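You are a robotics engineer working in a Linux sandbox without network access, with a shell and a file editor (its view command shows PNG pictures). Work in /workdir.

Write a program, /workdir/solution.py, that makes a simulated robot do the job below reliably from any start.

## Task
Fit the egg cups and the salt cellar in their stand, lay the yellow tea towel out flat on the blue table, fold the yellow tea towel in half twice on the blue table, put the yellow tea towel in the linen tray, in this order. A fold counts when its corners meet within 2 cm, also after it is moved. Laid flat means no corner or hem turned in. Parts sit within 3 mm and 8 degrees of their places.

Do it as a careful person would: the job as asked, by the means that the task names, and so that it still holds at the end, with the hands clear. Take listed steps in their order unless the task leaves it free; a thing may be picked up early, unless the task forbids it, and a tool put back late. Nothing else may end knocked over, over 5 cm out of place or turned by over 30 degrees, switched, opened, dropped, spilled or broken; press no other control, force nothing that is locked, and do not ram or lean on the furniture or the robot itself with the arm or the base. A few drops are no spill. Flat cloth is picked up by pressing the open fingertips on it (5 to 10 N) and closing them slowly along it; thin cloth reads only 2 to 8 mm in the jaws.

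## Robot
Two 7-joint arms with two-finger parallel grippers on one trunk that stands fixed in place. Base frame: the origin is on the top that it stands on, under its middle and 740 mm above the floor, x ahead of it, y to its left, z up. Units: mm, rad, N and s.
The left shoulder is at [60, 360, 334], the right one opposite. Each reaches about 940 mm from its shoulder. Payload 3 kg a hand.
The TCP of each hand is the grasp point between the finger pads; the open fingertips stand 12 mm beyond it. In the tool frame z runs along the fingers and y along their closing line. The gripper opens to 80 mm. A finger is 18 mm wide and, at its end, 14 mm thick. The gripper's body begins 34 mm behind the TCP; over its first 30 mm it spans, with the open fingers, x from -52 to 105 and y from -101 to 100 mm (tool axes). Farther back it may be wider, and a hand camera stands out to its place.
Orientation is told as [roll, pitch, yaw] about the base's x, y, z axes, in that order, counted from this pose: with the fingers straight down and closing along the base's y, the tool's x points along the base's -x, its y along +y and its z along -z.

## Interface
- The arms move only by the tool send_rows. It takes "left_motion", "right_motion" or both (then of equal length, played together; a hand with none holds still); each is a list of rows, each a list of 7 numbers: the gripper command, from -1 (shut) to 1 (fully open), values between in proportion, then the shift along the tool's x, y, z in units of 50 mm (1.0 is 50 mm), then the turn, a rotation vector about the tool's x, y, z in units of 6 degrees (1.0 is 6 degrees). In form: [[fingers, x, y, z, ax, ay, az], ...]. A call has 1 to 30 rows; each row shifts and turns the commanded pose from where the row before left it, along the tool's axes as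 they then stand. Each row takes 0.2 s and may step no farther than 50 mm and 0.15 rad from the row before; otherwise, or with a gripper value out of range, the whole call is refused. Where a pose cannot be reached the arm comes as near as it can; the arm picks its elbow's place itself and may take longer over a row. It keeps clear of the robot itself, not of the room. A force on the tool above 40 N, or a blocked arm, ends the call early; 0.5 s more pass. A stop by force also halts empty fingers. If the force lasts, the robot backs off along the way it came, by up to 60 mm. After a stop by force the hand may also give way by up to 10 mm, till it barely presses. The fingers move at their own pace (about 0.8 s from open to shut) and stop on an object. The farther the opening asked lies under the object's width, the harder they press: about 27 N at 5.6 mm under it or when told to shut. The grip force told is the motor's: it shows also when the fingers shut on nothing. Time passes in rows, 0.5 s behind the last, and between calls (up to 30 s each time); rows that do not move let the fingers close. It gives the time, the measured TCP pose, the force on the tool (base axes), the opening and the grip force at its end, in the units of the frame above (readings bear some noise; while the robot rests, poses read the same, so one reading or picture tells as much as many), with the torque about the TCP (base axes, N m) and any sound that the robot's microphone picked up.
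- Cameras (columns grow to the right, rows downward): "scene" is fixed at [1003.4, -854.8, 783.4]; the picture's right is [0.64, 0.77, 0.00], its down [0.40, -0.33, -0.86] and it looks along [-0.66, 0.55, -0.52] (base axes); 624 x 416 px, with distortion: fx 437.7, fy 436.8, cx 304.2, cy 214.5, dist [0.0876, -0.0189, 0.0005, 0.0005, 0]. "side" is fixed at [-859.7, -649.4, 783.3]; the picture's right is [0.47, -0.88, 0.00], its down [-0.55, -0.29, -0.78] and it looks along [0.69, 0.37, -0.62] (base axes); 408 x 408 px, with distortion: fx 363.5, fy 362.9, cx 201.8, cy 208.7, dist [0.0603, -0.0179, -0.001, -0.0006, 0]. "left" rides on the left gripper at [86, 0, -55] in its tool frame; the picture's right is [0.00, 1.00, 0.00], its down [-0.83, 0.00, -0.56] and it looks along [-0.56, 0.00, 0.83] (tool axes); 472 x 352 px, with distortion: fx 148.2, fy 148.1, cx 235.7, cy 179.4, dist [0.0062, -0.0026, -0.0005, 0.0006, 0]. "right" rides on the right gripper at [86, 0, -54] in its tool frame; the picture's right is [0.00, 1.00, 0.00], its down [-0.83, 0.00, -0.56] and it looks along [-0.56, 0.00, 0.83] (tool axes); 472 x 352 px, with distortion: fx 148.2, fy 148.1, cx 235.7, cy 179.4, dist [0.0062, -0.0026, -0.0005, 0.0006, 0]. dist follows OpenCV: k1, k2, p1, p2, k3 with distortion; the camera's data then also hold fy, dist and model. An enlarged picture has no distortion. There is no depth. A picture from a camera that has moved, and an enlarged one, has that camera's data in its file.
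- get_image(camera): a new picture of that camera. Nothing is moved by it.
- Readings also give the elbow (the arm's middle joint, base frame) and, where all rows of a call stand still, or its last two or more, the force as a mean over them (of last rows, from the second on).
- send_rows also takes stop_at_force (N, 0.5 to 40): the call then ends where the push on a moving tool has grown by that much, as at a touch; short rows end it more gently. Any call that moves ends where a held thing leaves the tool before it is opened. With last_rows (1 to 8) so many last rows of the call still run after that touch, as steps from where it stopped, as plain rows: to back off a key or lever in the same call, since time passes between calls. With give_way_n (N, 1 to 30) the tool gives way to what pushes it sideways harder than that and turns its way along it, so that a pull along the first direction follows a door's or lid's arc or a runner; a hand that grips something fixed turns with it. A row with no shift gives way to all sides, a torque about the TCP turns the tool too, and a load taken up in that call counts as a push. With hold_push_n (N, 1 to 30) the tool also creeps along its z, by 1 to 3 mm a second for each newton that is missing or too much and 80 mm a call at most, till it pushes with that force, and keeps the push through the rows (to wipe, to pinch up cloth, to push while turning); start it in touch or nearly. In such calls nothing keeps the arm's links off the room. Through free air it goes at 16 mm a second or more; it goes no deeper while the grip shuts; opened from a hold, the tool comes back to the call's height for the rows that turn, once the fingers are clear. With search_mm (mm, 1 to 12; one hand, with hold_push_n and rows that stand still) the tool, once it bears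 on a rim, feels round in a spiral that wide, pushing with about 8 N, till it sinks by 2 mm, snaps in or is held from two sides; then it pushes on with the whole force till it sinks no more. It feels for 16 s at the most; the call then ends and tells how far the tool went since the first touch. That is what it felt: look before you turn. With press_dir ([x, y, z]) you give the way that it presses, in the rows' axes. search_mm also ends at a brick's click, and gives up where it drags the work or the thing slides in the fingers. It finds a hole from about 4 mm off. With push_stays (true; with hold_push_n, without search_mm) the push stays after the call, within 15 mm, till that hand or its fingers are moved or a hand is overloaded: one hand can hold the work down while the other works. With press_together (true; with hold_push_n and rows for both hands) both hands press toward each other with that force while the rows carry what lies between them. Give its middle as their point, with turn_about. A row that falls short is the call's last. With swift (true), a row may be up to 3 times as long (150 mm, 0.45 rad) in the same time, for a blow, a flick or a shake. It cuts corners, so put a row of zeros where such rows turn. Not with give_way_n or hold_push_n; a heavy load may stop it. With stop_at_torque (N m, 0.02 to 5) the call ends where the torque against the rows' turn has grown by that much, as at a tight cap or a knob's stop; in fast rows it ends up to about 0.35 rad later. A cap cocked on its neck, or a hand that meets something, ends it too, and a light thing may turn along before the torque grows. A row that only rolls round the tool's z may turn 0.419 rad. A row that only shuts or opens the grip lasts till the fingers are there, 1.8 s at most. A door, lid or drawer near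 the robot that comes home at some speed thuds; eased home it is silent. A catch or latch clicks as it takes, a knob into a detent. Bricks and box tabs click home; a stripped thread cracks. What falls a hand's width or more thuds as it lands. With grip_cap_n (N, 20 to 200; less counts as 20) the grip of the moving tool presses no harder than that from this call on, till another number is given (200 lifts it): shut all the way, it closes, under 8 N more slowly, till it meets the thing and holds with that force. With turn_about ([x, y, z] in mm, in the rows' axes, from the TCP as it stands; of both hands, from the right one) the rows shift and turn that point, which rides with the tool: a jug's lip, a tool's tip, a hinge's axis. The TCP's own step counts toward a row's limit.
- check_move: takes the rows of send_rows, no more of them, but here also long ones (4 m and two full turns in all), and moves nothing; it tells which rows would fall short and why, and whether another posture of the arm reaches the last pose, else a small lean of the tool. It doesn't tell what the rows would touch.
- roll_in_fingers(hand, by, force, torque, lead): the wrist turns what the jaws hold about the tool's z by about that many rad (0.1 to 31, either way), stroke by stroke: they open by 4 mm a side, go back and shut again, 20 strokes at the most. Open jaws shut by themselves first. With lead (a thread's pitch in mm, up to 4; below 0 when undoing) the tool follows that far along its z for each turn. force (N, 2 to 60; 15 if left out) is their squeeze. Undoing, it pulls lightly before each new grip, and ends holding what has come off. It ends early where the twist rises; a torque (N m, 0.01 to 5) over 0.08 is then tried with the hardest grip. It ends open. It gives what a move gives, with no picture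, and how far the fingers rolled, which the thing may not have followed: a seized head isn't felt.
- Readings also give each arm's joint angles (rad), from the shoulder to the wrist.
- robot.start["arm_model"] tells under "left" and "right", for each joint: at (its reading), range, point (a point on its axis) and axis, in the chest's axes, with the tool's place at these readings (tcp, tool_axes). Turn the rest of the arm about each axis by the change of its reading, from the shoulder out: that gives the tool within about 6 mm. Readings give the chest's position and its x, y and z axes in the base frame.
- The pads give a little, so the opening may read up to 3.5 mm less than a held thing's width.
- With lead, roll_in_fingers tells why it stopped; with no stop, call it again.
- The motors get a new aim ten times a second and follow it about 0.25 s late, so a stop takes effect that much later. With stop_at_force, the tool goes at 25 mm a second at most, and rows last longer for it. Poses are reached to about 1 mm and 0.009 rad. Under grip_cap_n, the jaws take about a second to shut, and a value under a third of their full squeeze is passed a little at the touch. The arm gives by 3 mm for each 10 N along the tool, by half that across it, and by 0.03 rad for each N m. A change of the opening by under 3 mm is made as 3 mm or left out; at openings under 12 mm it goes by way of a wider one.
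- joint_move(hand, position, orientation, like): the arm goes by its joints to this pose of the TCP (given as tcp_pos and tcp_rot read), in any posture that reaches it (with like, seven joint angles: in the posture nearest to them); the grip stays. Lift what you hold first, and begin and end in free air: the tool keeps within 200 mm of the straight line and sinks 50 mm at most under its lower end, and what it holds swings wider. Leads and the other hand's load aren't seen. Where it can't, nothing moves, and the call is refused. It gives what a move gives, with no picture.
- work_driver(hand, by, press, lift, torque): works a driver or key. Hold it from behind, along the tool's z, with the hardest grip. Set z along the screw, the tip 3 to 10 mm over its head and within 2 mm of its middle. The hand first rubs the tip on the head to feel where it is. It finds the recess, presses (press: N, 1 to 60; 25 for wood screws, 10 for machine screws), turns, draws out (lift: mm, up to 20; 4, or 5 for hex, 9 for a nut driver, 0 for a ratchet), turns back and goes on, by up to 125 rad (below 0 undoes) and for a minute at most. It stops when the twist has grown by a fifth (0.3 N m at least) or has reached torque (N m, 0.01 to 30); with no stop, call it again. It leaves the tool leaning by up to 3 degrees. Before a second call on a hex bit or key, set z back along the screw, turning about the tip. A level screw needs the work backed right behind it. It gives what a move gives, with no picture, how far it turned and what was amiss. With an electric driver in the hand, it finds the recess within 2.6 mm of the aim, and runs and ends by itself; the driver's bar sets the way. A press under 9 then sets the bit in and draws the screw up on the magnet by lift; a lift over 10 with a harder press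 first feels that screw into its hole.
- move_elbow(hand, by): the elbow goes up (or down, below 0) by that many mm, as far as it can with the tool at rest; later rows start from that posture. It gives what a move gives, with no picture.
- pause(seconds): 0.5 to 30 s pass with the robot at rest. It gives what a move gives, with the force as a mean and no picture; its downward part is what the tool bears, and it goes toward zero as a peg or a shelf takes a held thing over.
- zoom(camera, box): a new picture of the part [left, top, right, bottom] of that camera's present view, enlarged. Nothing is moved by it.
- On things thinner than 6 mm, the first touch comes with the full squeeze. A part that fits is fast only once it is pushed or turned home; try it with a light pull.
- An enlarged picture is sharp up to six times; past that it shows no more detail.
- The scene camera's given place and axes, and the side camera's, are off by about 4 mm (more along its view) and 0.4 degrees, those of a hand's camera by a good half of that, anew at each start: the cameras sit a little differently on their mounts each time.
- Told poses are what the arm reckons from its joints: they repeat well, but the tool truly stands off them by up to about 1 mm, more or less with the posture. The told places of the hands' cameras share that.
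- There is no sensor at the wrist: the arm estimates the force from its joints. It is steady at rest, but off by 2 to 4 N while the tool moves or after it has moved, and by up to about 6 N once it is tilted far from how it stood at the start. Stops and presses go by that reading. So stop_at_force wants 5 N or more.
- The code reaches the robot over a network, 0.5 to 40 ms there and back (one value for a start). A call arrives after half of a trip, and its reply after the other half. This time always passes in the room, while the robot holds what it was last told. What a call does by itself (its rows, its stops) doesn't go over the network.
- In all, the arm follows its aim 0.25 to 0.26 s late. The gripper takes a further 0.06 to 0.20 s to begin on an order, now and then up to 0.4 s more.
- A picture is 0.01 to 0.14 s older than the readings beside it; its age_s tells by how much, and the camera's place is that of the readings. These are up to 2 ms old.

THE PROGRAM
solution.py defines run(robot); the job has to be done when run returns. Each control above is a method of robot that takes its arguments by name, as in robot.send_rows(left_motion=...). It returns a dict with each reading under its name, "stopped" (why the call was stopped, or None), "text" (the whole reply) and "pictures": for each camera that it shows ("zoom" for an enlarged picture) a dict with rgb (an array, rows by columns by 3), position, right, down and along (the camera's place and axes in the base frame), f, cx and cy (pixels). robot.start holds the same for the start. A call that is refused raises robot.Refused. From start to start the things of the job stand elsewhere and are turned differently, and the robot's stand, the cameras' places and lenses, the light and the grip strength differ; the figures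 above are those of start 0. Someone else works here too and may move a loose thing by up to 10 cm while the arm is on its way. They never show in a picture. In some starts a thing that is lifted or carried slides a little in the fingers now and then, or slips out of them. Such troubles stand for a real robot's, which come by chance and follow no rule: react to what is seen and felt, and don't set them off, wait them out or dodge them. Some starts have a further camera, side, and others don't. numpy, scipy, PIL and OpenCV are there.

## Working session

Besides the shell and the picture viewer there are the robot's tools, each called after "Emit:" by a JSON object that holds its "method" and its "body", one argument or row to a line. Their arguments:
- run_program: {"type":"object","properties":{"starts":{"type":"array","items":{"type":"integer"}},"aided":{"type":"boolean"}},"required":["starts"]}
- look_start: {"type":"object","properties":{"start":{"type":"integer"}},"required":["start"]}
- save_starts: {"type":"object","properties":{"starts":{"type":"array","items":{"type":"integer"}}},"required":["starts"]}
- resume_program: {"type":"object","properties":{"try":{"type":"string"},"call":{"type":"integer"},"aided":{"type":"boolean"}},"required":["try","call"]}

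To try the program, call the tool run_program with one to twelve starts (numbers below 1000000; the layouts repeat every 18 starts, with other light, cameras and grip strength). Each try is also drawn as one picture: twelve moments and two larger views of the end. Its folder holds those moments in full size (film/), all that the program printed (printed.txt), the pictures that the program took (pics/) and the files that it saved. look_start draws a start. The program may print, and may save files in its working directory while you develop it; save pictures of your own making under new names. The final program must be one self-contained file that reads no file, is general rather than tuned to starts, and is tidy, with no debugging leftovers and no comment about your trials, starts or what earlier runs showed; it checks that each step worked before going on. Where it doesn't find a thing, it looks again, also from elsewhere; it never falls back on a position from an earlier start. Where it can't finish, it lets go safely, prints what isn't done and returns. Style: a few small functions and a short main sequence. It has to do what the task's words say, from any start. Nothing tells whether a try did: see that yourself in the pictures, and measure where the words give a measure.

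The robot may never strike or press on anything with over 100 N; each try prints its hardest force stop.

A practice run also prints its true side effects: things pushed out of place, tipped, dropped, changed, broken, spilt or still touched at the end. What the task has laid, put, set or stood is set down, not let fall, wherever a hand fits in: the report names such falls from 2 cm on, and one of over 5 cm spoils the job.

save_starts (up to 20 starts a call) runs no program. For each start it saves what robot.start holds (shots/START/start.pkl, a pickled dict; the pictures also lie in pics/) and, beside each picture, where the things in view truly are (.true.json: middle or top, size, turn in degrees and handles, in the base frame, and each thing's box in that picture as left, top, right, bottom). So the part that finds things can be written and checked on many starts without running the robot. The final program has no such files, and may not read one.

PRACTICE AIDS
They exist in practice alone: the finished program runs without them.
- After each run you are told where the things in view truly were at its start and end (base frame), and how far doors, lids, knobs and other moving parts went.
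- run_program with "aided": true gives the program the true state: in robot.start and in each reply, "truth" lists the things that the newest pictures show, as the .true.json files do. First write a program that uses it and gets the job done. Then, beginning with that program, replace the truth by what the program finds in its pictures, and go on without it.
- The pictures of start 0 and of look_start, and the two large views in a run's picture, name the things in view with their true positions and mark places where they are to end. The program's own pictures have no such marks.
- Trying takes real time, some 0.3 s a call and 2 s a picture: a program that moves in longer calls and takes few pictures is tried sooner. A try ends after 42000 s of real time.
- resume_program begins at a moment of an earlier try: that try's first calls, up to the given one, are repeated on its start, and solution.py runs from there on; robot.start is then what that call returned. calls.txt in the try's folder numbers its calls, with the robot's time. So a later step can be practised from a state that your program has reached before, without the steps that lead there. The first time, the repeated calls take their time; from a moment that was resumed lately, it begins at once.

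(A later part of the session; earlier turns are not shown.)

```bash
cd /workdir/dev; ls; wc -l parts/*.py; ls /workdir/runs | tail -15
```

```text
build.sh
cat.py
clothdev.py
cupdev.py
cv.py
devlib.py
e1.py
e10.py
e11.py
e12.py
e13.py
e14.py
e15.py
e16.py
e17.py
e18.py
e19.py
e2.py
e20.py
e21.py
e22.py
e23.py
e24.py
e25.py
e26.py
e27.py
e28.py
e29.py
e3.py
e30.py
e31.py
e32.py
e33.py
e34.py
e35.py
e36.py
e37.py
e4.py
e5.py
e6.py
e7.py
e8.py
e9.py
iron.py
k.py
lay.py
ld.py
lg.sh
lib0.py
m1.py
m_scene0.png
m_scene1.png
m_scene2.png
m_side0.png
m_side1.png
mock.py
mon.sh
mont.py
o.png
o.py
p_common.py
parts
parts_029
parts_046
parts_051
parts_old1
pat.py
place.py
resume.py
rp.sh
show.sh
sub.py
sweep.py
sweep2.py
t1.py
t10.py
t11.py
t12.py
t13.py
t14.py
t16.py
t17.py
t18.py
t19.py
t2.py
t3.py
t4.py
t5.py
t6.py
t7.py
t8.py
t9.py
t9b.py
t_col.py
t_h.py
t_ik.py
t_o.py
t_v.py
tv.py
util.py
v.png
v2.png
var.txt
x_common.py
y_common.py
z_common.py
  228 parts/a_motion.py
   99 parts/b_arm.py
  130 parts/c_vision.py
  118 parts/d_table.py
  134 parts/e1_reach.py
  131 parts/e2_parts.py
  219 parts/e3_fit.py
   66 parts/f1_tray.py
  552 parts/f2_towel.py
   71 parts/g_main.py
 1748 total
054_start115
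055_start115
056_start115
057_start156
057_start157
057_start158
057_start159
057_start160
057_start161
057_start162
057_start163
057_start164
057_start165
057_start166
057_start167
```

```bash
cd /workdir/dev; cat parts/a_motion.py parts/b_arm.py
```

```text
import contextlib
import itertools

import cv2
import numpy as np
from scipy import ndimage, optimize
from scipy.spatial.transform import Rotation

HANDS = ("left", "right")
OTHER = {"left": "right", "right": "left"}
SHOULDER = {"left": np.array([60.0, 360.0, 334.0]), "right": np.array([60.0, -360.0, 334.0])}
SIDE = {"left": 1.0, "right": -1.0}
DOWN = np.diag([-1.0, 1.0, -1.0])
UP = np.array([0.0, 0.0, 1.0])
QUARTERS = np.array([(-1, 1), (1, 1), (1, -1), (-1, -1)], float)


class Trouble(Exception):
    """A step did not work."""


# ---------------------------------------------------------------- geometry

def unit(v):
    v = np.asarray(v, float)
    return v / np.maximum(np.linalg.norm(v, axis=-1, keepdims=True), 1e-9)


def length(v):
    return np.linalg.norm(v, axis=-1)


def heading(angle):
    return np.stack([np.cos(angle), np.sin(angle)], -1)


def angle_of(v):
    return np.arctan2(v[..., 1], v[..., 0])


def across(v):
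    """The vector turned a quarter turn to the left."""
    return np.stack([-v[..., 1], v[..., 0]], -1)


def lifted(xy, z=0.0):
    xy = np.asarray(xy, float)
    return np.concatenate([xy, np.broadcast_to(np.asarray(z, float)[..., None], xy[..., :1].shape)], -1)


def turned(v, angle):
    return np.asarray(v, float) @ np.array([heading(angle), across(heading(angle))])


def lattice(low, high, step):
    return np.dstack(np.meshgrid(*[np.arange(a, b, step) for a, b in zip(low, high)], indexing="ij"))


def wrap(angle, near=0.0, period=2 * np.pi):
    return (angle - near + period / 2) % period + near - period / 2


def pose(xy, z, yaw, lean=(0.0, 0.0)):
    """A hand's pose: the TCP, the heading of its camera, and the way its fingers lean (rad)."""
    return np.array([xy[0], xy[1], z, yaw, lean[0], lean[1]], float)


def shifted(p, dx=0.0, dy=0.0, dz=0.0):
    return p + np.array([dx, dy, dz, 0.0, 0.0, 0.0])


def axes_of(p):
    """The tool's axes, as columns, of one pose or of several."""
    _, _, _, yaw, lean_x, lean_y = np.reshape(p, (-1, 6)).T
    turn = Rotation.from_rotvec(np.c_[lean_y, -lean_x, 0 * yaw]) * Rotation.from_rotvec(yaw[:, None] * UP)
    return (turn.as_matrix() @ DOWN).reshape(*np.shape(p)[:-1], 3, 3)


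def bearing(hand, xy):
    """The direction of a point as seen from an arm's foot."""
    return wrap(angle_of(np.asarray(xy)[..., :2] - SHOULDER[hand][:2]), -0.7)


def wrist_yaw(hand, xy, yaw):
    """The yaw, give or take whole turns, that lies within the wrist's range at that point."""
    return wrap(yaw, bearing(hand, xy) - 0.785 * SIDE[hand])


# ---------------------------------------------------------------- the robot

class Rig:
    """The robot, with the poses and openings that its hands were last told."""

    def __init__(self, robot):
        self.robot = robot
        self.state = robot.start
        self.aim = {h: self.measured(h, bearing(h, self.state[h + "_tcp_pos"]) - 0.785 * SIDE[h]) for h in HANDS}
        self.opening = {h: min(self.width(h), 80.0) if self.width(h) > 15 else 0.0 for h in HANDS}
        self.camera_error = {h: np.zeros(2) for h in HANDS}

    def call(self, name, **arguments):
        try:
            reply = getattr(self.robot, name)(**arguments)
        except self.robot.Refused as refusal:
            raise Trouble(f"{name} was refused: {refusal}") from refusal
        if "left_tcp_pos" in reply:
            self.state = reply
        return reply

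    def measured(self, hand, near=None):
        axes = Rotation.from_euler("xyz", self.state[hand + "_tcp_rot"]).as_matrix() @ DOWN
        lean = unit(axes[:2, 2]) * np.arctan2(length(axes[:2, 2]), -axes[2, 2])
        twist = axes_of(pose((0, 0), 0, 0, lean)).T @ axes
        yaw = wrap(np.arctan2(twist[0, 1], twist[0, 0]), self.aim[hand][3] if near is None else near)
        return np.array([*self.state[hand + "_tcp_pos"], yaw, *lean])

    def width(self, hand):
        return self.state[hand + "_width"]

    def force(self, hand):
        return np.array(self.state[hand + "_wrist_force"])

    def holds(self, hand, force=1.0):
        return self.opening[hand] == 0 and self.width(hand) > 1.2 and self.state[hand + "_grip_force"] > force

    def track(self, paths, step, turn=0.14):
        """The poses, one for each row, by which the hands go through their paths in step with each other."""
        track = {h: [self.aim[h]] for h in paths}
        for goals in zip(*paths.values()):
            legs = {h: g - track[h][-1] for h, g in zip(paths, goals)}
            count = max(max(length(d[:3]) / step, length(d[3:]) / turn) for d in legs.values())
            shares = np.linspace(0, 1, max(1, int(np.ceil(count - 1e-6))) + 1)[1:, None]
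            for h, d in legs.items():
                track[h] += list(track[h][-1] + shares * d)
        return {h: np.array(poses[1:]) for h, poses in track.items()}

    def rows(self, track):
        rows = {}
        for h, poses in track.items():
            poses = np.vstack([self.aim[h], poses])
            axes = axes_of(poses)
            back = axes[:-1].transpose(0, 2, 1)
            shifts = (back @ np.diff(poses[:, :3], axis=0)[..., None])[..., 0] / 50
            turns = Rotation.from_matrix(back @ axes[1:]).as_rotvec() / np.radians(6)
            rows[h + "_motion"] = np.c_[np.full(len(shifts), self.opening[h] / 40 - 1), shifts, turns].tolist()
        return rows

    def misses(self, track):
        """How far the hands are from each row of a track."""
        return np.max([length(poses[:, :3] - self.state[h + "_tcp_pos"]) for h, poses in track.items()], axis=0)

    def move(self, paths, step=48.0, **options):
        """Takes each hand through its list of poses. Tells why it stopped early, else None."""
        track = self.track(paths, step)
        for first in range(0, len(self.misses(track)), 30):
            part = {h: poses[first:first + 30] for h, poses in track.items()}
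            reply = self.call("send_rows", **self.rows(part), **options)
            allowed = 2.5 if any("short" in key or "reach" in key for key in reply) else 9.0
            why = reply["stopped"] or ("a row fell short" if self.misses(part)[-1] > allowed else None)
            for h, poses in part.items():
                self.aim[h] = self.measured(h, (self.aim[h][3] + poses[-1, 3]) / 2) if why else poses[-1]
            if why:
                return why
        return None

    def go(self, paths, step=48.0):
        """Like move, but sees to it that the hands arrive."""
        track = self.track(paths, step)
        for _ in range(5):
            why = self.move(track, step)
            if why and "short" not in why and "left the tool" not in why:
                raise Trouble(why)
            misses = self.misses(track)
            if misses[-1] < 4:
                return
            self.aim.update({h: self.measured(h) for h in track})
            track = {h: poses[min(misses.argmin() + 1, len(poses) - 1):] for h, poses in track.items()}
        raise Trouble("a hand cannot get to its place")

    def shift(self, hands, dx=0.0, dy=0.0, dz=0.0, step=48.0):
        self.go({h: [shifted(self.aim[h], dx, dy, dz)] for h in hands}, step)

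    def rise(self, hands, dz, step=14.0):
        """Lifts hands off what they pressed on; that may take more than one try."""
        goals = {h: [shifted(self.aim[h], dz=dz)] for h in hands}
        if self.move(goals, step) and self.move(goals, step):
            self.go(goals, step)

    def press(self, hands, depth=2.3):
        """Lowers hands in small steps, till the arms give by that much; each millimetre is about 2 N."""
        def given(h):
            return self.measured(h)[2] - self.aim[h][2]

        wanted = {h: depth + np.clip(given(h), -1.0, 0.8) for h in hands}
        for _ in range(12):
            steps = {h: np.clip(wanted[h] - given(h), 0, 1.5) for h in hands}
            if max(steps.values()) < 0.4 or self.move({h: [shifted(self.aim[h], dz=-d)] for h, d in steps.items()}):
                return

    def raise_elbows(self, hands=HANDS):
        """Brings back up the elbows that have swung out to a side."""
        for h in hands:
            elbow = (self.state[h + "_elbow"] - SHOULDER[h])[:2]
            if abs(across(heading(bearing(h, self.aim[h]))) @ elbow) > 35:
                self.call("move_elbow", hand=h, by=200)

    def jaws(self, openings, drift=None):
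        """Takes the fingers through lists of openings; the hands drift by so much for each millimetre of these."""
        rows = {h: [] for h in openings}
        for h, widths in openings.items():
            for width in widths:
                shift = drift[h] * (width - self.opening[h]) if drift else np.zeros(3)
                rows[h].append([float(width) / 40 - 1, *(shift @ axes_of(self.aim[h]) / 50).tolist(), 0, 0, 0])
                self.opening[h], self.aim[h] = float(width), shifted(self.aim[h], *shift)
        why = self.call("send_rows", **{h + "_motion": r for h, r in rows.items()})["stopped"]
        if why:
            self.aim.update({h: self.measured(h) for h in rows})
            self.opening.update({h: min(self.width(h), 80.0) for h in rows if self.state[h + "_grip_force"] < 2})
        return why

    def can(self, paths):
        try:
            return "short" not in self.call("check_move", **self.rows(self.track(paths, 400.0, 1.2)))["text"]
        except Trouble:
            return False

    def grip(self, hands, opening):
        return self.jaws({h: [opening] for h in hands})


# ---------------------------------------------------------------- the arms' postures

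JOINT_LOW = np.array([-2.862, -1.728, -2.862, 0.105, -2.862, -0.576, -3.648])
JOINT_HIGH = np.array([2.862, 1.728, 2.862, 3.037, 2.862, 3.124, 2.077])
UPPER_ARM, FOREARM, KINK, WRIST, HAND = 316.0, 384.0, 82.5, 88.0, 207.0

# Balls that cover the gripper's body, its cameras and its open fingers: tool x, y, z and radius.
HAND_BALLS = np.array([(0, y, -62, 33) for y in (-70, -35, 0, 35, 70)]
                      + [(-34, 0, -52, 24), (88, 0, -56, 26), (50, 0, -80, 20), (0, 0, -115, 46)]
                      + [(0, y, -120, 28) for y in (-62, 62)]
                      + [(0, y, z, 12) for y in (-38, 38) for z in (-22, 0)], float)
# Balls that cover the mast, its bracket and the arms' feet: base x, y, z and radius.
MAST_BALLS = np.array([(10 - 0.21 * z, 0, z, 24) for z in range(130, 1100, 40)]
                      + [(x, 0, 92, 35) for x in (-88, -45, 0, 42)] + [(0, 0, 22, 48)], float)
FOOT_BALLS = np.array([(0, 0, z, 62) for z in (90, 140, 190, 240)]
                      + [(0, 0, 25, 74), (-60, 0, 70, 72), (-90, 50, 0, 55), (-90, -50, 0, 55)], float)


def dot(a, b):
    return (a * b).sum(-1, keepdims=True)


def postures(hand, poses, last_joint):
    """The joint angles that reach the poses with those angles of the last joint: four ways each, NaN for none."""
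    mirror = np.array([1.0, -SIDE[hand], 1.0])
    axes = axes_of(poses)
    q7 = np.asarray(last_joint, float)[:, None, None, None]
    along = (axes[..., 2] * mirror)[..., None, None, None, :]
    out = (-axes[..., 0] * mirror)[..., None, None, None, :] * np.cos(q7) \
        - SIDE[hand] * (axes[..., 1] * mirror)[..., None, None, None, :] * np.sin(q7)
    span = ((poses[..., :3] - SHOULDER[hand]) * mirror)[..., None, None, None, :] - HAND * along - WRIST * out
    upper, lower = np.hypot(UPPER_ARM, KINK), np.hypot(FOREARM, KINK)
    with np.errstate(invalid="ignore"):
        q4 = np.arctan(KINK / UPPER_ARM) + np.arctan(KINK / FOREARM) \
            + np.arccos((dot(span, span) - upper ** 2 - lower ** 2) / (2 * upper * lower))
        ahead = FOREARM + UPPER_ARM * np.cos(q4) + KINK * np.sin(q4)
        q6 = np.arctan2(dot(span, out), dot(span, along)) + np.array([1.0, -1.0])[:, None, None] \
            * np.arccos(ahead / np.hypot(dot(span, out), dot(span, along)))
    fore = along * np.cos(q6) + out * np.sin(q6)
    under = (span - ahead * fore) / (KINK * np.cos(q4) - KINK - UPPER_ARM * np.sin(q4))
    arm = fore * np.cos(q4) - under * np.sin(q4)
    hinge = np.cross(fore, under)
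    knuckle = np.cross(out, along)
    q5 = np.arctan2(dot(np.cross(hinge, knuckle), fore), dot(hinge, knuckle))
    flip = np.array([1.0, -1.0])[:, None]
    q2 = flip * np.arccos(np.clip(arm[..., 2:], -1, 1))
    q1 = np.arctan2(flip * arm[..., 1:2], flip * arm[..., :1])
    pivot = np.concatenate([-np.sin(q1), np.cos(q1), 0 * q1], -1)
    q3 = np.arctan2(dot(np.cross(pivot, hinge), arm), dot(pivot, hinge))
    joints = np.concatenate(np.broadcast_arrays(q1, q2, q3, q4, q5, wrap(q6, 1.3), q7), -1)
    return joints.reshape(*np.shape(poses)[:-1], -1, 7)


def links(hand, joints):
    """An arm in its postures: the TCP, the tool's axes, and balls that cover it from the shoulder to the wrist."""
    q = np.moveaxis(np.asarray(joints, float), -1, 0)[..., None]
    c, s, mirror = np.cos(q), np.sin(q), np.array([1.0, -SIDE[hand], 1.0])
    radial = np.concatenate([c[0], s[0], 0 * c[0]], -1)
    pivot = np.cross(UP, radial)
    arm = UP * c[1] + radial * s[1]
    hinge = pivot * c[2] + np.cross(arm, pivot) * s[2]
    front = np.cross(hinge, arm)
    fore, under = arm * c[3] + front * s[3], front * c[3] - arm * s[3]
    knuckle = hinge * c[4] + np.cross(fore, hinge) * s[4]
    below = np.cross(knuckle, fore)
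    along, out = fore * c[5] + below * s[5], fore * s[5] - below * c[5]
    axes = np.stack([knuckle * s[6] - out * c[6], -SIDE[hand] * (knuckle * c[6] + out * s[6]), along], -1)
    elbow = UPPER_ARM * arm + KINK * front
    wrist = elbow - KINK * under + FOREARM * fore
    flange = wrist + WRIST * out
    centres, radii = zip(
        (70 * pivot, 60), (-70 * pivot, 60), (90 * arm, 58), (160 * arm, 58), (235 * arm + 15 * front, 60),
        (elbow + 52 * hinge, 58), (elbow - 52 * hinge, 58), (wrist - 300 * fore + 15 * under, 60),
        (wrist - 230 * fore, 56), (wrist - 160 * fore + 60 * knuckle, 40), (wrist - 95 * fore + 85 * knuckle, 36),
        (wrist + 75 * knuckle, 54), (wrist, 52), (flange - 35 * along, 48), (flange + 30 * along, 48))
    return ((flange + HAND * along) * mirror + SHOULDER[hand], axes * mirror[:, None],
            lifted(np.stack(centres, -2) * mirror + SHOULDER[hand], radii))


def hand_balls(tcp, axes):
    return lifted(tcp[..., None, :] + HAND_BALLS[:, :3] @ np.swapaxes(axes, -1, -2), HAND_BALLS[:, 3])


def arm_balls(hand, joints):
    tcp, axes, balls = links(hand, joints)
    return np.concatenate([balls, hand_balls(tcp, axes)], -2)


def gap(balls, others):
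    """The least distance between two sets of balls."""
    a, b = balls[..., :3], others[..., :3]
    squared = dot(a, a) + np.swapaxes(dot(b, b), -1, -2) - 2 * a @ np.swapaxes(b, -1, -2)
    return (np.sqrt(np.maximum(squared, 0)) - balls[..., 3:] - np.swapaxes(others[..., 3:], -1, -2)).min((-1, -2))


def foot_balls(hand):
    return FOOT_BALLS + [*SHOULDER[hand][:2], 0.0, 0.0]
```

```bash
cd /workdir/dev; cat parts/c_vision.py parts/d_table.py parts/e1_reach.py
```

```text
# ---------------------------------------------------------------- pictures

CAMERA_PLACE = np.array([86.0, 0.0, -55.0])
CAMERA_AXES = np.array([[0.0, 1.0, 0.0], [-0.83, 0.0, -0.56], [-0.56, 0.0, 0.83]])


class View:
    """A picture, as brightness, warmth (red over blue) and yellowness (green over the two), all logarithmic."""

    def __init__(self, picture, state, hand=None):
        self.position = np.array(picture["position"], float)
        self.axes = np.array([picture[key] for key in ("right", "down", "along")], float)
        self.matrix = np.array([picture["f"], picture.get("fy", picture["f"]), picture["cx"], picture["cy"]])
        self.dist = np.array(picture.get("dist", np.zeros(5)), float)
        red, green, blue = np.moveaxis(np.log(picture["rgb"] + np.float32(6)), -1, 0)
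        self.colour = np.dstack([(red + green + blue) / 3, red - blue, 2 * green - red - blue]).astype(np.float32)
        self.size = np.array(red.shape[::-1])
        self.nearness = self.hiding(state, hand)

    def pixels(self, points):
        local = (np.asarray(points, float) - self.position) @ self.axes.T
        flat = local[..., :2] / np.maximum(local[..., 2:], 1e-3)
        r2 = np.minimum(dot(flat, flat), 6.0)
        return flat * (1 + self.dist[0] * r2 + self.dist[1] * r2 ** 2) * self.matrix[:2] + self.matrix[2:]

    def hiding(self, state, hand):
        """For each pixel, one over the distance of the arm or the mast that it shows."""
        balls = [arm_balls(h, state[h + "_joint angles"])[:-len(HAND_BALLS) - 2 if h == hand else None] for h in HANDS]
        balls = np.vstack(balls + [MAST_BALLS] + [foot_balls(h) for h in HANDS])
        grid = np.dstack(np.meshgrid(*[np.arange(0, n, 4.0) + 1.5 for n in self.size]))
        rays = unit(lifted((grid - self.matrix[2:]) / self.matrix[:2], 1.0) @ self.axes)
        way = balls[:, :3] - self.position
        hits = rays @ way.T > np.sqrt(np.maximum(length(way) ** 2 - balls[:, 3] ** 2, 1.0))
        nearness = (hits / np.maximum(length(way) - balls[:, 3] / 2, 1.0)).max(-1)
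        if hand:
            x, y, z = np.moveaxis(rays @ Rotation.from_euler("xyz", state[hand + "_tcp_rot"]).as_matrix() @ DOWN, -1, 0)
            nearness[(-x > 1.05 * z) & (abs(y) < -0.8 * x) | (-x > 2.0 * z)] = 1.0
        return cv2.resize(nearness.astype(np.float32), tuple(self.size), interpolation=cv2.INTER_LINEAR)

    def sample(self, points):
        """The colours at a grid of points, and which of them can be seen."""
        at = np.clip(self.pixels(points), -9, 9999).astype(np.float32).reshape(len(points), -1, 2)
        colour = cv2.remap(self.colour, at, None, cv2.INTER_LINEAR, borderMode=cv2.BORDER_REPLICATE)
        nearness = cv2.remap(self.nearness, at, None, cv2.INTER_LINEAR, borderValue=1.0).reshape(points.shape[:-1])
        return colour.reshape(points.shape), nearness * length(points - self.position) < 1


def zoomed(rig, camera, pixels, size):
    """A picture that is enlarged to those pixels of a camera's view."""
    pixels = np.clip(pixels, 0, size)
    half = np.clip(size * max(np.ptp(pixels, axis=0) / size) / 2 + size / 100, size / 12, size / 2)
    middle = np.clip((pixels.min(0) + pixels.max(0)) / 2, half, size - half)
    picture = rig.call("zoom", camera=camera, box=np.r_[middle - half, middle + half].round().tolist())["pictures"]["zoom"]
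    return View(picture, rig.state, camera if camera in HANDS else None)


def look(rig, hand, points=None):
    """A picture by a hand's camera: whole, or enlarged to the given points."""
    if points is None:
        return View(rig.call("get_image", camera=hand)["pictures"][hand], rig.state, hand)
    lens, tool = rig.robot.start["pictures"][hand], rig.measured(hand)
    local = ((points - tool[:3]) @ axes_of(tool) - CAMERA_PLACE) @ CAMERA_AXES.T
    pixels = local[:, :2] / np.maximum(local[:, 2:], 1.0) * lens["f"] + [lens["cx"], lens["cy"]]
    return zoomed(rig, hand, pixels, np.array(lens["rgb"].shape[1::-1]))


def fixed_views(rig, points):
    """Pictures by the cameras that are fixed in the room, enlarged to the given points."""
    views = []
    for camera in set(rig.robot.start["pictures"]) - set(HANDS):
        lens = View(rig.robot.start["pictures"][camera], rig.state)
        views.append(zoomed(rig, camera, lens.pixels(points), lens.size))
    return views


def inside(points, centre, angle, half):
    """How far points lie inside a rectangle."""
    return (half - abs(turned(points - centre, -angle))).min(-1)


class Box:
    """A rectangular thing: its half sides, the heights of its rim, and whether it is warmer than what is round it."""

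    def __init__(self, half, heights, warm):
        self.half, self.heights, self.sign = np.array(half), heights, 1.0 if warm else -1.0
        self.step = self.half.min() / 16
        self.normals = np.repeat([(1.0, 0.0), (0.0, 1.0), (-1.0, 0.0), (0.0, -1.0)], 30, axis=0)
        self.outline = (self.normals + across(self.normals) * np.tile(np.linspace(-0.85, 0.85, 30), 4)[:, None]) * self.half

    def edges(self, views, centre, angle, width):
        """How plainly its edges show at that place, and what share of them is in view."""
        points, normals = centre + turned(self.outline, angle), turned(self.normals, angle)
        probes = points[:, None] + normals[:, None] * width * np.array([-1.5, -1, -0.5, 0.5, 1, 1.5])[:, None]
        total, counts = 0.0, 0
        for view in views:
            facing = dot(view.position[:2] - points, normals) > 0
            colour, seen = view.sample(lifted(probes, np.where(facing, *self.heights)))
            total += (seen.all(1) * np.tanh(self.sign * (colour[:, :3, 1] - colour[:, 3:, 1]).mean(1) / 0.6)).sum()
            counts += seen.all(1)
        return total / max(counts.sum(), 40), (counts > 0).mean()

    def fit(self, views, centre, angle):
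        """Its middle and its turn, from a near guess, and how plainly it shows there."""
        size = self.half.mean()
        place = np.r_[centre, angle * size]
        for width in self.step * np.array([1.2, 0.35]):
            place = optimize.minimize(
                lambda v: -self.edges(views, v[:2], v[2] / size, width)[0], place, method="Nelder-Mead",
                options={"initial_simplex": place + np.eye(4, 3) * width, "xatol": width / 20, "fatol": 1e-3}).x
        plain, share = self.edges(views, place[:2], place[2] / size, self.step)
        return place[:2], place[2] / size, plain * min(1.0, share / 0.5)

    def find(self, views, allowed):
        """Like fit, without a guess. allowed tells at which points, and with which turn, its middle may be."""
        grid = lattice((-800, -1100), (1300, 1100), self.step)
        samples = [view.sample(lifted(grid, self.heights[1])) for view in views]
        warmth = sum(seen * np.clip((colour[..., 1] - 0.15) / 0.2, -1, 1) for colour, seen in samples)
        warmth = (self.sign * warmth / np.sqrt(np.maximum(sum(seen for _, seen in samples), 1))).astype(np.float32)
        reach = (int(length(self.half) / self.step) + 5) * self.step
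        patch = lattice((-reach, -reach), (reach + 1, reach + 1), self.step)
        found = []
        for angle in np.radians(np.arange(-90, 90 if np.ptp(self.half) else 0, 4.0)):
            depth = inside(patch, 0.0, angle, self.half) / self.step
            kernel = np.select([depth > 3, depth > -3], [0.25, np.clip(2 * depth, -1, 1)]).astype(np.float32)
            score = np.where(allowed(grid, angle), cv2.filter2D(warmth, -1, kernel, borderType=cv2.BORDER_CONSTANT), -np.inf)
            found.append((score.max(), *grid.reshape(-1, 2)[score.argmax()], angle))
        _, x, y, angle = max(found)
        return self.fit(views, (x, y), angle)


# ---------------------------------------------------------------- the table

TABLE_HALF = np.array([375.0, 625.0])
TRAY_HALF = np.array([162.5, 117.5])
TABLE = Box(TABLE_HALF, (-25.0, 0.0), False)
TRAY = Box(TRAY_HALF, (12.0, 30.0), True)
STAND = Box((66.0, 66.0), (0.0, 16.0), True)


def tip_drop(p):
    """How far the fingertips stand under the TCP."""
    return 12 * np.cos(length(p[..., 4:])) + 9 * np.sin(abs(dot(p[..., 4:], heading(p[..., 3]))[..., 0]))


def strain(hand, poses):
    """By how much poses leave the arm too folded, too stretched, or with its elbow far behind the shoulder."""
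    along = axes_of(poses)[..., 2]
    flange = poses[..., :3] - HAND * along - SHOULDER[hand]
    wrist = flange - WRIST * unit(flange - dot(flange, along) * along)
    span = length(wrist)
    bend = np.arccos(np.clip((span ** 2 + 327 ** 2 - 393 ** 2) / (654 * span), -1, 1))
    elbow = 327 * np.cos(np.arctan2(wrist[..., 2], length(wrist[..., :2])) + bend)
    return np.maximum(0, np.maximum(236 - span, span - 675)) + np.maximum(0, -110 - elbow)


class Table:
    """The blue table, with a frame of its own: x toward its front edge, y along it to the left."""

    def __init__(self, centre, angle):
        self.centre, self.angle = np.asarray(centre, float), angle
        self.axes = np.array([heading(angle), across(heading(angle))])
        self.obstacles = MAST_BALLS
        self.tray = self.stand = None
        self.eased = 0.0

    def at(self, xy):
        return self.centre + np.asarray(xy, float) @ self.axes

    def of(self, point):
        return (np.asarray(point, float)[..., :2] - self.centre) @ self.axes.T

    def pose(self, hand, xy, z, yaw, free=False):
        """A pose that leans no more than the arm needs: along its heading or, if free, along the arm."""
        xy = self.at(xy)
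        yaw = wrist_yaw(hand, xy, yaw + self.angle)
        leans = np.arange(-0.62 - min(z, 200) / 500, 0.36 + min(z, 400) / 450, 0.02).round(2)
        leans = np.r_[0.0, leans]
        poses = np.tile(pose(xy, z, yaw), (len(leans), 1))
        poses[:, 4:] = leans[:, None] * heading(bearing(hand, xy) if free else yaw)
        crowding = np.maximum(0, 8 - gap(hand_balls(poses[:, :3], axes_of(poses)), self.obstacles))
        return poses[np.argmin(strain(hand, poses) + 3 * crowding + 10 * abs(leans))]

    def pair(self, centre, span, z, turn=0.0):
        """Poses of the hands face to face: side by side, or after a quarter turn with the left one nearer."""
        way = heading(np.pi / 2 + turn) * span / 2
        poses = {h: self.pose(h, centre + SIDE[h] * way, z, turn - SIDE[h] * np.pi / 2, z > 100) for h in HANDS}
        return {h: p if span > 260 or p[4:].any() else np.r_[p[:4], 0.08 * heading(p[3])] for h, p in poses.items()}


def find_table(rig):
    """The table, on which both arms stand, and the tray on it."""
    views = [View(picture, rig.state, name if name in HANDS else None) for name, picture in rig.robot.start["pictures"].items()]
    centre, angle, _ = TABLE.find(views, lambda grid, angle: np.minimum(
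        *[inside(SHOULDER[h][:2], grid, angle, TABLE_HALF) for h in HANDS]) > 20)
    table = Table(centre, angle)
    centre, angle, _ = TRAY.find(views, lambda grid, _: inside(table.of(grid), 0, 0, TABLE_HALF) > 100)
    table.tray = table.of(centre), wrap(angle - table.angle, 0, np.pi)
    return table


def follow(rig, pairs, step=48.0):
    rig.go({h: [pair[h] for pair in pairs] for h in pairs[0]}, step)


def lift(rig, table, hands, z, step=48.0):
    """Takes hands straight up, if they are lower than that."""
    low = [h for h in hands if rig.aim[h][2] < z - 1]
    poses = {h: table.pose(h, table.of(rig.aim[h]), z, rig.aim[h][3] - table.angle) for h in low}
    if low:
        rig.go({h: [np.r_[p[:3], rig.aim[h][3], p[4:]]] for h, p in poses.items()}, step)


def swing(rig, hand, goal, radius, z):
    """Takes a hand to a pose on an arc round its own foot."""
    start = rig.aim[hand]
    first, last = bearing(hand, start), bearing(hand, goal)
    shares = np.linspace(0, 1, int(abs(last - first) / 0.45) + 2)[1:-1]
    lean = np.clip((z - 450) / 550, 0, 0.55)
    arc = [pose(SHOULDER[hand][:2] + heading(b) * radius, z, start[3] + (goal[3] - start[3]) * k, heading(b) * lean)
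           for k, b in zip(shares, first + (last - first) * shares)]
    rig.go({hand: arc + [goal]})
    rig.raise_elbows([hand])


def top_view(views, points):
    """The colours at a grid of points, each from the views that look down on it most steeply, less the table's."""
    total, weights = 0.0, 1e-12
    for view in views:
        colour, seen = view.sample(points)
        if seen.sum() > 50:
            bare = seen & (colour[..., 1] < np.percentile(colour[seen, 1], 15) + 0.1)
            weight = seen * unit(view.position - points)[..., 2] ** 12
            total, weights = total + weight[..., None] * (colour - np.median(colour[bare], axis=0)), weights + weight
    return (total / np.atleast_3d(weights) + np.zeros(points.shape)).astype(np.float32), weights > 1e-9


def disc(radius):
    return cv2.getStructuringElement(cv2.MORPH_ELLIPSE, (2 * radius + 1, 2 * radius + 1))


def main_part(mask, weights):
    """The connected part of a mask that has the most weight, with its holes filled."""
    labels, count = ndimage.label(mask)
    if not count:
        return mask > 0
    return ndimage.binary_fill_holes(labels == 1 + np.argmax(ndimage.sum(weights, labels, range(1, count + 1))))


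# ---------------------------------------------------------------- finding ways for an arm

YAWS = np.radians(np.arange(0, 360, 15.0))
RESTS = {"left": ((130.0, 380.0), 400.0, -np.pi / 2), "right": ((-30.0, -850.0), 460.0, -2.0)}


def joints_of(rig, hand):
    return np.array(rig.state[hand + "_joint angles"])


def awkwardness(joints):
    """A cost for postures that are twisted or near the ends of the joints' ranges."""
    room = np.minimum(joints - JOINT_LOW, JOINT_HIGH - joints)
    return 4 * abs(joints[..., 2]) + 2 * abs(joints[..., 4]) + 300 * (np.maximum(0, 0.3 - room) ** 2).sum(-1)


class Space:
    """The room that one arm has, with the other one in a given posture and with things on the table."""

    def __init__(self, table, hand, other_joints, things=()):
        self.table, self.hand = table, hand
        self.feet = np.vstack([foot_balls(h) for h in HANDS] + [(*SHOULDER[h][:2], 60.0, 98.0) for h in HANDS])
        other = arm_balls(OTHER[hand], other_joints) + [0, 0, 0, 26]
        self.fixed = np.vstack([table.obstacles, other, *things])

    def clearance(self, joints, floor=0.0):
        """How near the arm comes, in these postures, to anything; the walls behind the table included."""
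        balls = arm_balls(self.hand, joints)
        walls = ((TABLE_HALF + [110, 45] - self.table.of(balls) * [-1, 1]).min(-1) - balls[..., 3]).min(-1)
        top = (balls[..., :-4, 2] - balls[..., :-4, 3]).min(-1) - floor
        return np.min([gap(balls[..., 2:, :], self.fixed), gap(balls[..., 9:, :], self.feet), walls, top,
                       gap(balls[..., 11:, :], balls[..., :4, :])], axis=0)

    def best_postures(self, ways):
        """For each list of poses: the best posture for the first, from which the others can follow, and its cost."""
        last_joint = np.linspace(JOINT_LOW[6] + 0.1, JOINT_HIGH[6] - 0.1, max(56, 1500 // len(ways)))
        joints = postures(self.hand, ways, last_joint).swapaxes(1, 2)
        able = ((joints > JOINT_LOW + 0.05) & (joints < JOINT_HIGH - 0.05)).all((2, 3)) & (abs(joints[..., 2]) < 1.2).all(2)
        costs = np.full(able.shape, np.inf)
        crowding = np.maximum(0, 24 - self.clearance(joints[able])) ** 2 / 10
        costs[able] = (awkwardness(joints[able]) + crowding).max(-1)
        return joints[np.arange(len(ways)), costs.argmin(-1), 0], costs.min(-1)

    def over(self, xy, z, yaw):
        """A posture with the hand pointing down over a point of the table's frame, and its cost."""
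        joints, costs = self.best_postures(np.array([[pose(self.table.at(xy), z, y)] for y in YAWS]))
        best = np.argmin(costs + 8 * abs(wrap(YAWS - yaw - self.table.angle)))
        return joints[best], costs[best]

    def way(self, start, goal, attempt=0):
        """Postures that lead from one to another with the hand high, pointing down and clear of everything; or None."""
        ends = np.array([start, goal])
        places, rooms = links(self.hand, ends)[0], self.clearance(ends, 45.0)

        def free(first, second, count=14):
            joints = np.linspace(first, second, count)
            tcp, axes, _ = links(self.hand, joints)
            wanted = np.minimum(22, (rooms - 4 + length(tcp[..., None, :] - places) / 8).min(-1))
            high = tcp[..., 2] > np.minimum(155, (places[:, 2] - 6 + length(tcp[..., None, :] - places) / 12).min(-1))
            return ((self.clearance(joints, 45.0) > wanted) & (axes[..., 2, 2] < -0.5) & high).all(0)

        if not attempt and free(start, goal, 30):
            return [goal]
        random = np.random.default_rng(attempt)
        for spread in (0.4, 0.7, 1.0):
            vias = start + (goal - start) * random.uniform(-0.1, 1.1, (1200, 1))
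            vias += random.normal(size=vias.shape) * [1, 1, 0.7, 1, 0.7, 1, 1] * random.uniform(0.2, 1, (1200, 1)) * spread
            vias = np.clip(vias, JOINT_LOW + 0.1, JOINT_HIGH - 0.1)
            vias = vias[free(vias, vias, 1)][:250]
            pairs = itertools.product(vias[free(start, vias)][:60], vias[free(vias, goal)][:60])
            for first, second in sorted(pairs, key=lambda w: length(np.diff([start, *w, goal], axis=0)).sum())[:300]:
                if free(first, second, 20) and free(start, first, 30) and free(second, goal, 30):
                    return [first, second, goal][int(np.array_equal(first, second)):]
        return None


def present_space(rig, table, hand):
    return Space(table, hand, joints_of(rig, OTHER[hand]))


def step_to(rig, hand, joints, splits=2):
    """Takes an arm to a posture by its joints, in several legs if need be. Tells whether it got there."""
    tcp, axes, _ = links(hand, joints)
    angles = Rotation.from_matrix(axes @ DOWN).as_euler("xyz")
    try:
        reply = rig.call("joint_move", hand=hand, position=tcp.tolist(), orientation=angles.tolist(), like=joints.tolist())
    except Trouble:
        halfway = (joints_of(rig, hand) + joints) / 2
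        return splits > 0 and step_to(rig, hand, halfway, splits - 1) and step_to(rig, hand, joints, splits - 1)
    rig.aim[hand] = rig.measured(hand, bearing(hand, tcp) - 0.785 * SIDE[hand])
    return length(rig.aim[hand][:3] - tcp) < 10


def travel(rig, table, hand, goal):
    """Takes an arm to a posture. Tells whether there was a way."""
    for attempt in range(3):
        way = present_space(rig, table, hand).way(joints_of(rig, hand), goal, attempt)
        if way is None or all(step_to(rig, hand, joints) for joints in way):
            return way is not None
    return False


def hover(rig, table, hand, xy, z, yaw):
    """Takes a hand, pointing down, over a point of the table's frame. Tells whether there was room for it."""
    joints, cost = present_space(rig, table, hand).over(xy, z, yaw)
    return cost < 20 and travel(rig, table, hand, joints)


def straighten(rig, table, hand):
    """Brings an arm whose elbow has wandered back into its best posture."""
    if abs(joints_of(rig, hand)[2]) > 0.3:
        joints, costs = present_space(rig, table, hand).best_postures(rig.aim[hand][None, None])
        if costs[0] < 60:
            travel(rig, table, hand, joints[0])


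def rest_posture(table, hand):
    return Space(table, hand, np.zeros(7)).over(*RESTS[hand])[0]


def rest(rig, table, hand):
    """Takes an arm out of the other's way."""
    goal = rest_posture(table, hand)
    for _ in range(3):
        if length(joints_of(rig, hand) - goal) < 0.2 or travel(rig, table, hand, goal):
            return
        rig.move({hand: [shifted(rig.aim[hand], *(-40 * axes_of(rig.aim[hand])[:, 2]))]})
    raise Trouble(f"the {hand} arm finds no way to its rest")


def pitched(xy, z, yaw, pitch):
    return pose(xy, z, yaw, pitch * heading(yaw))
```

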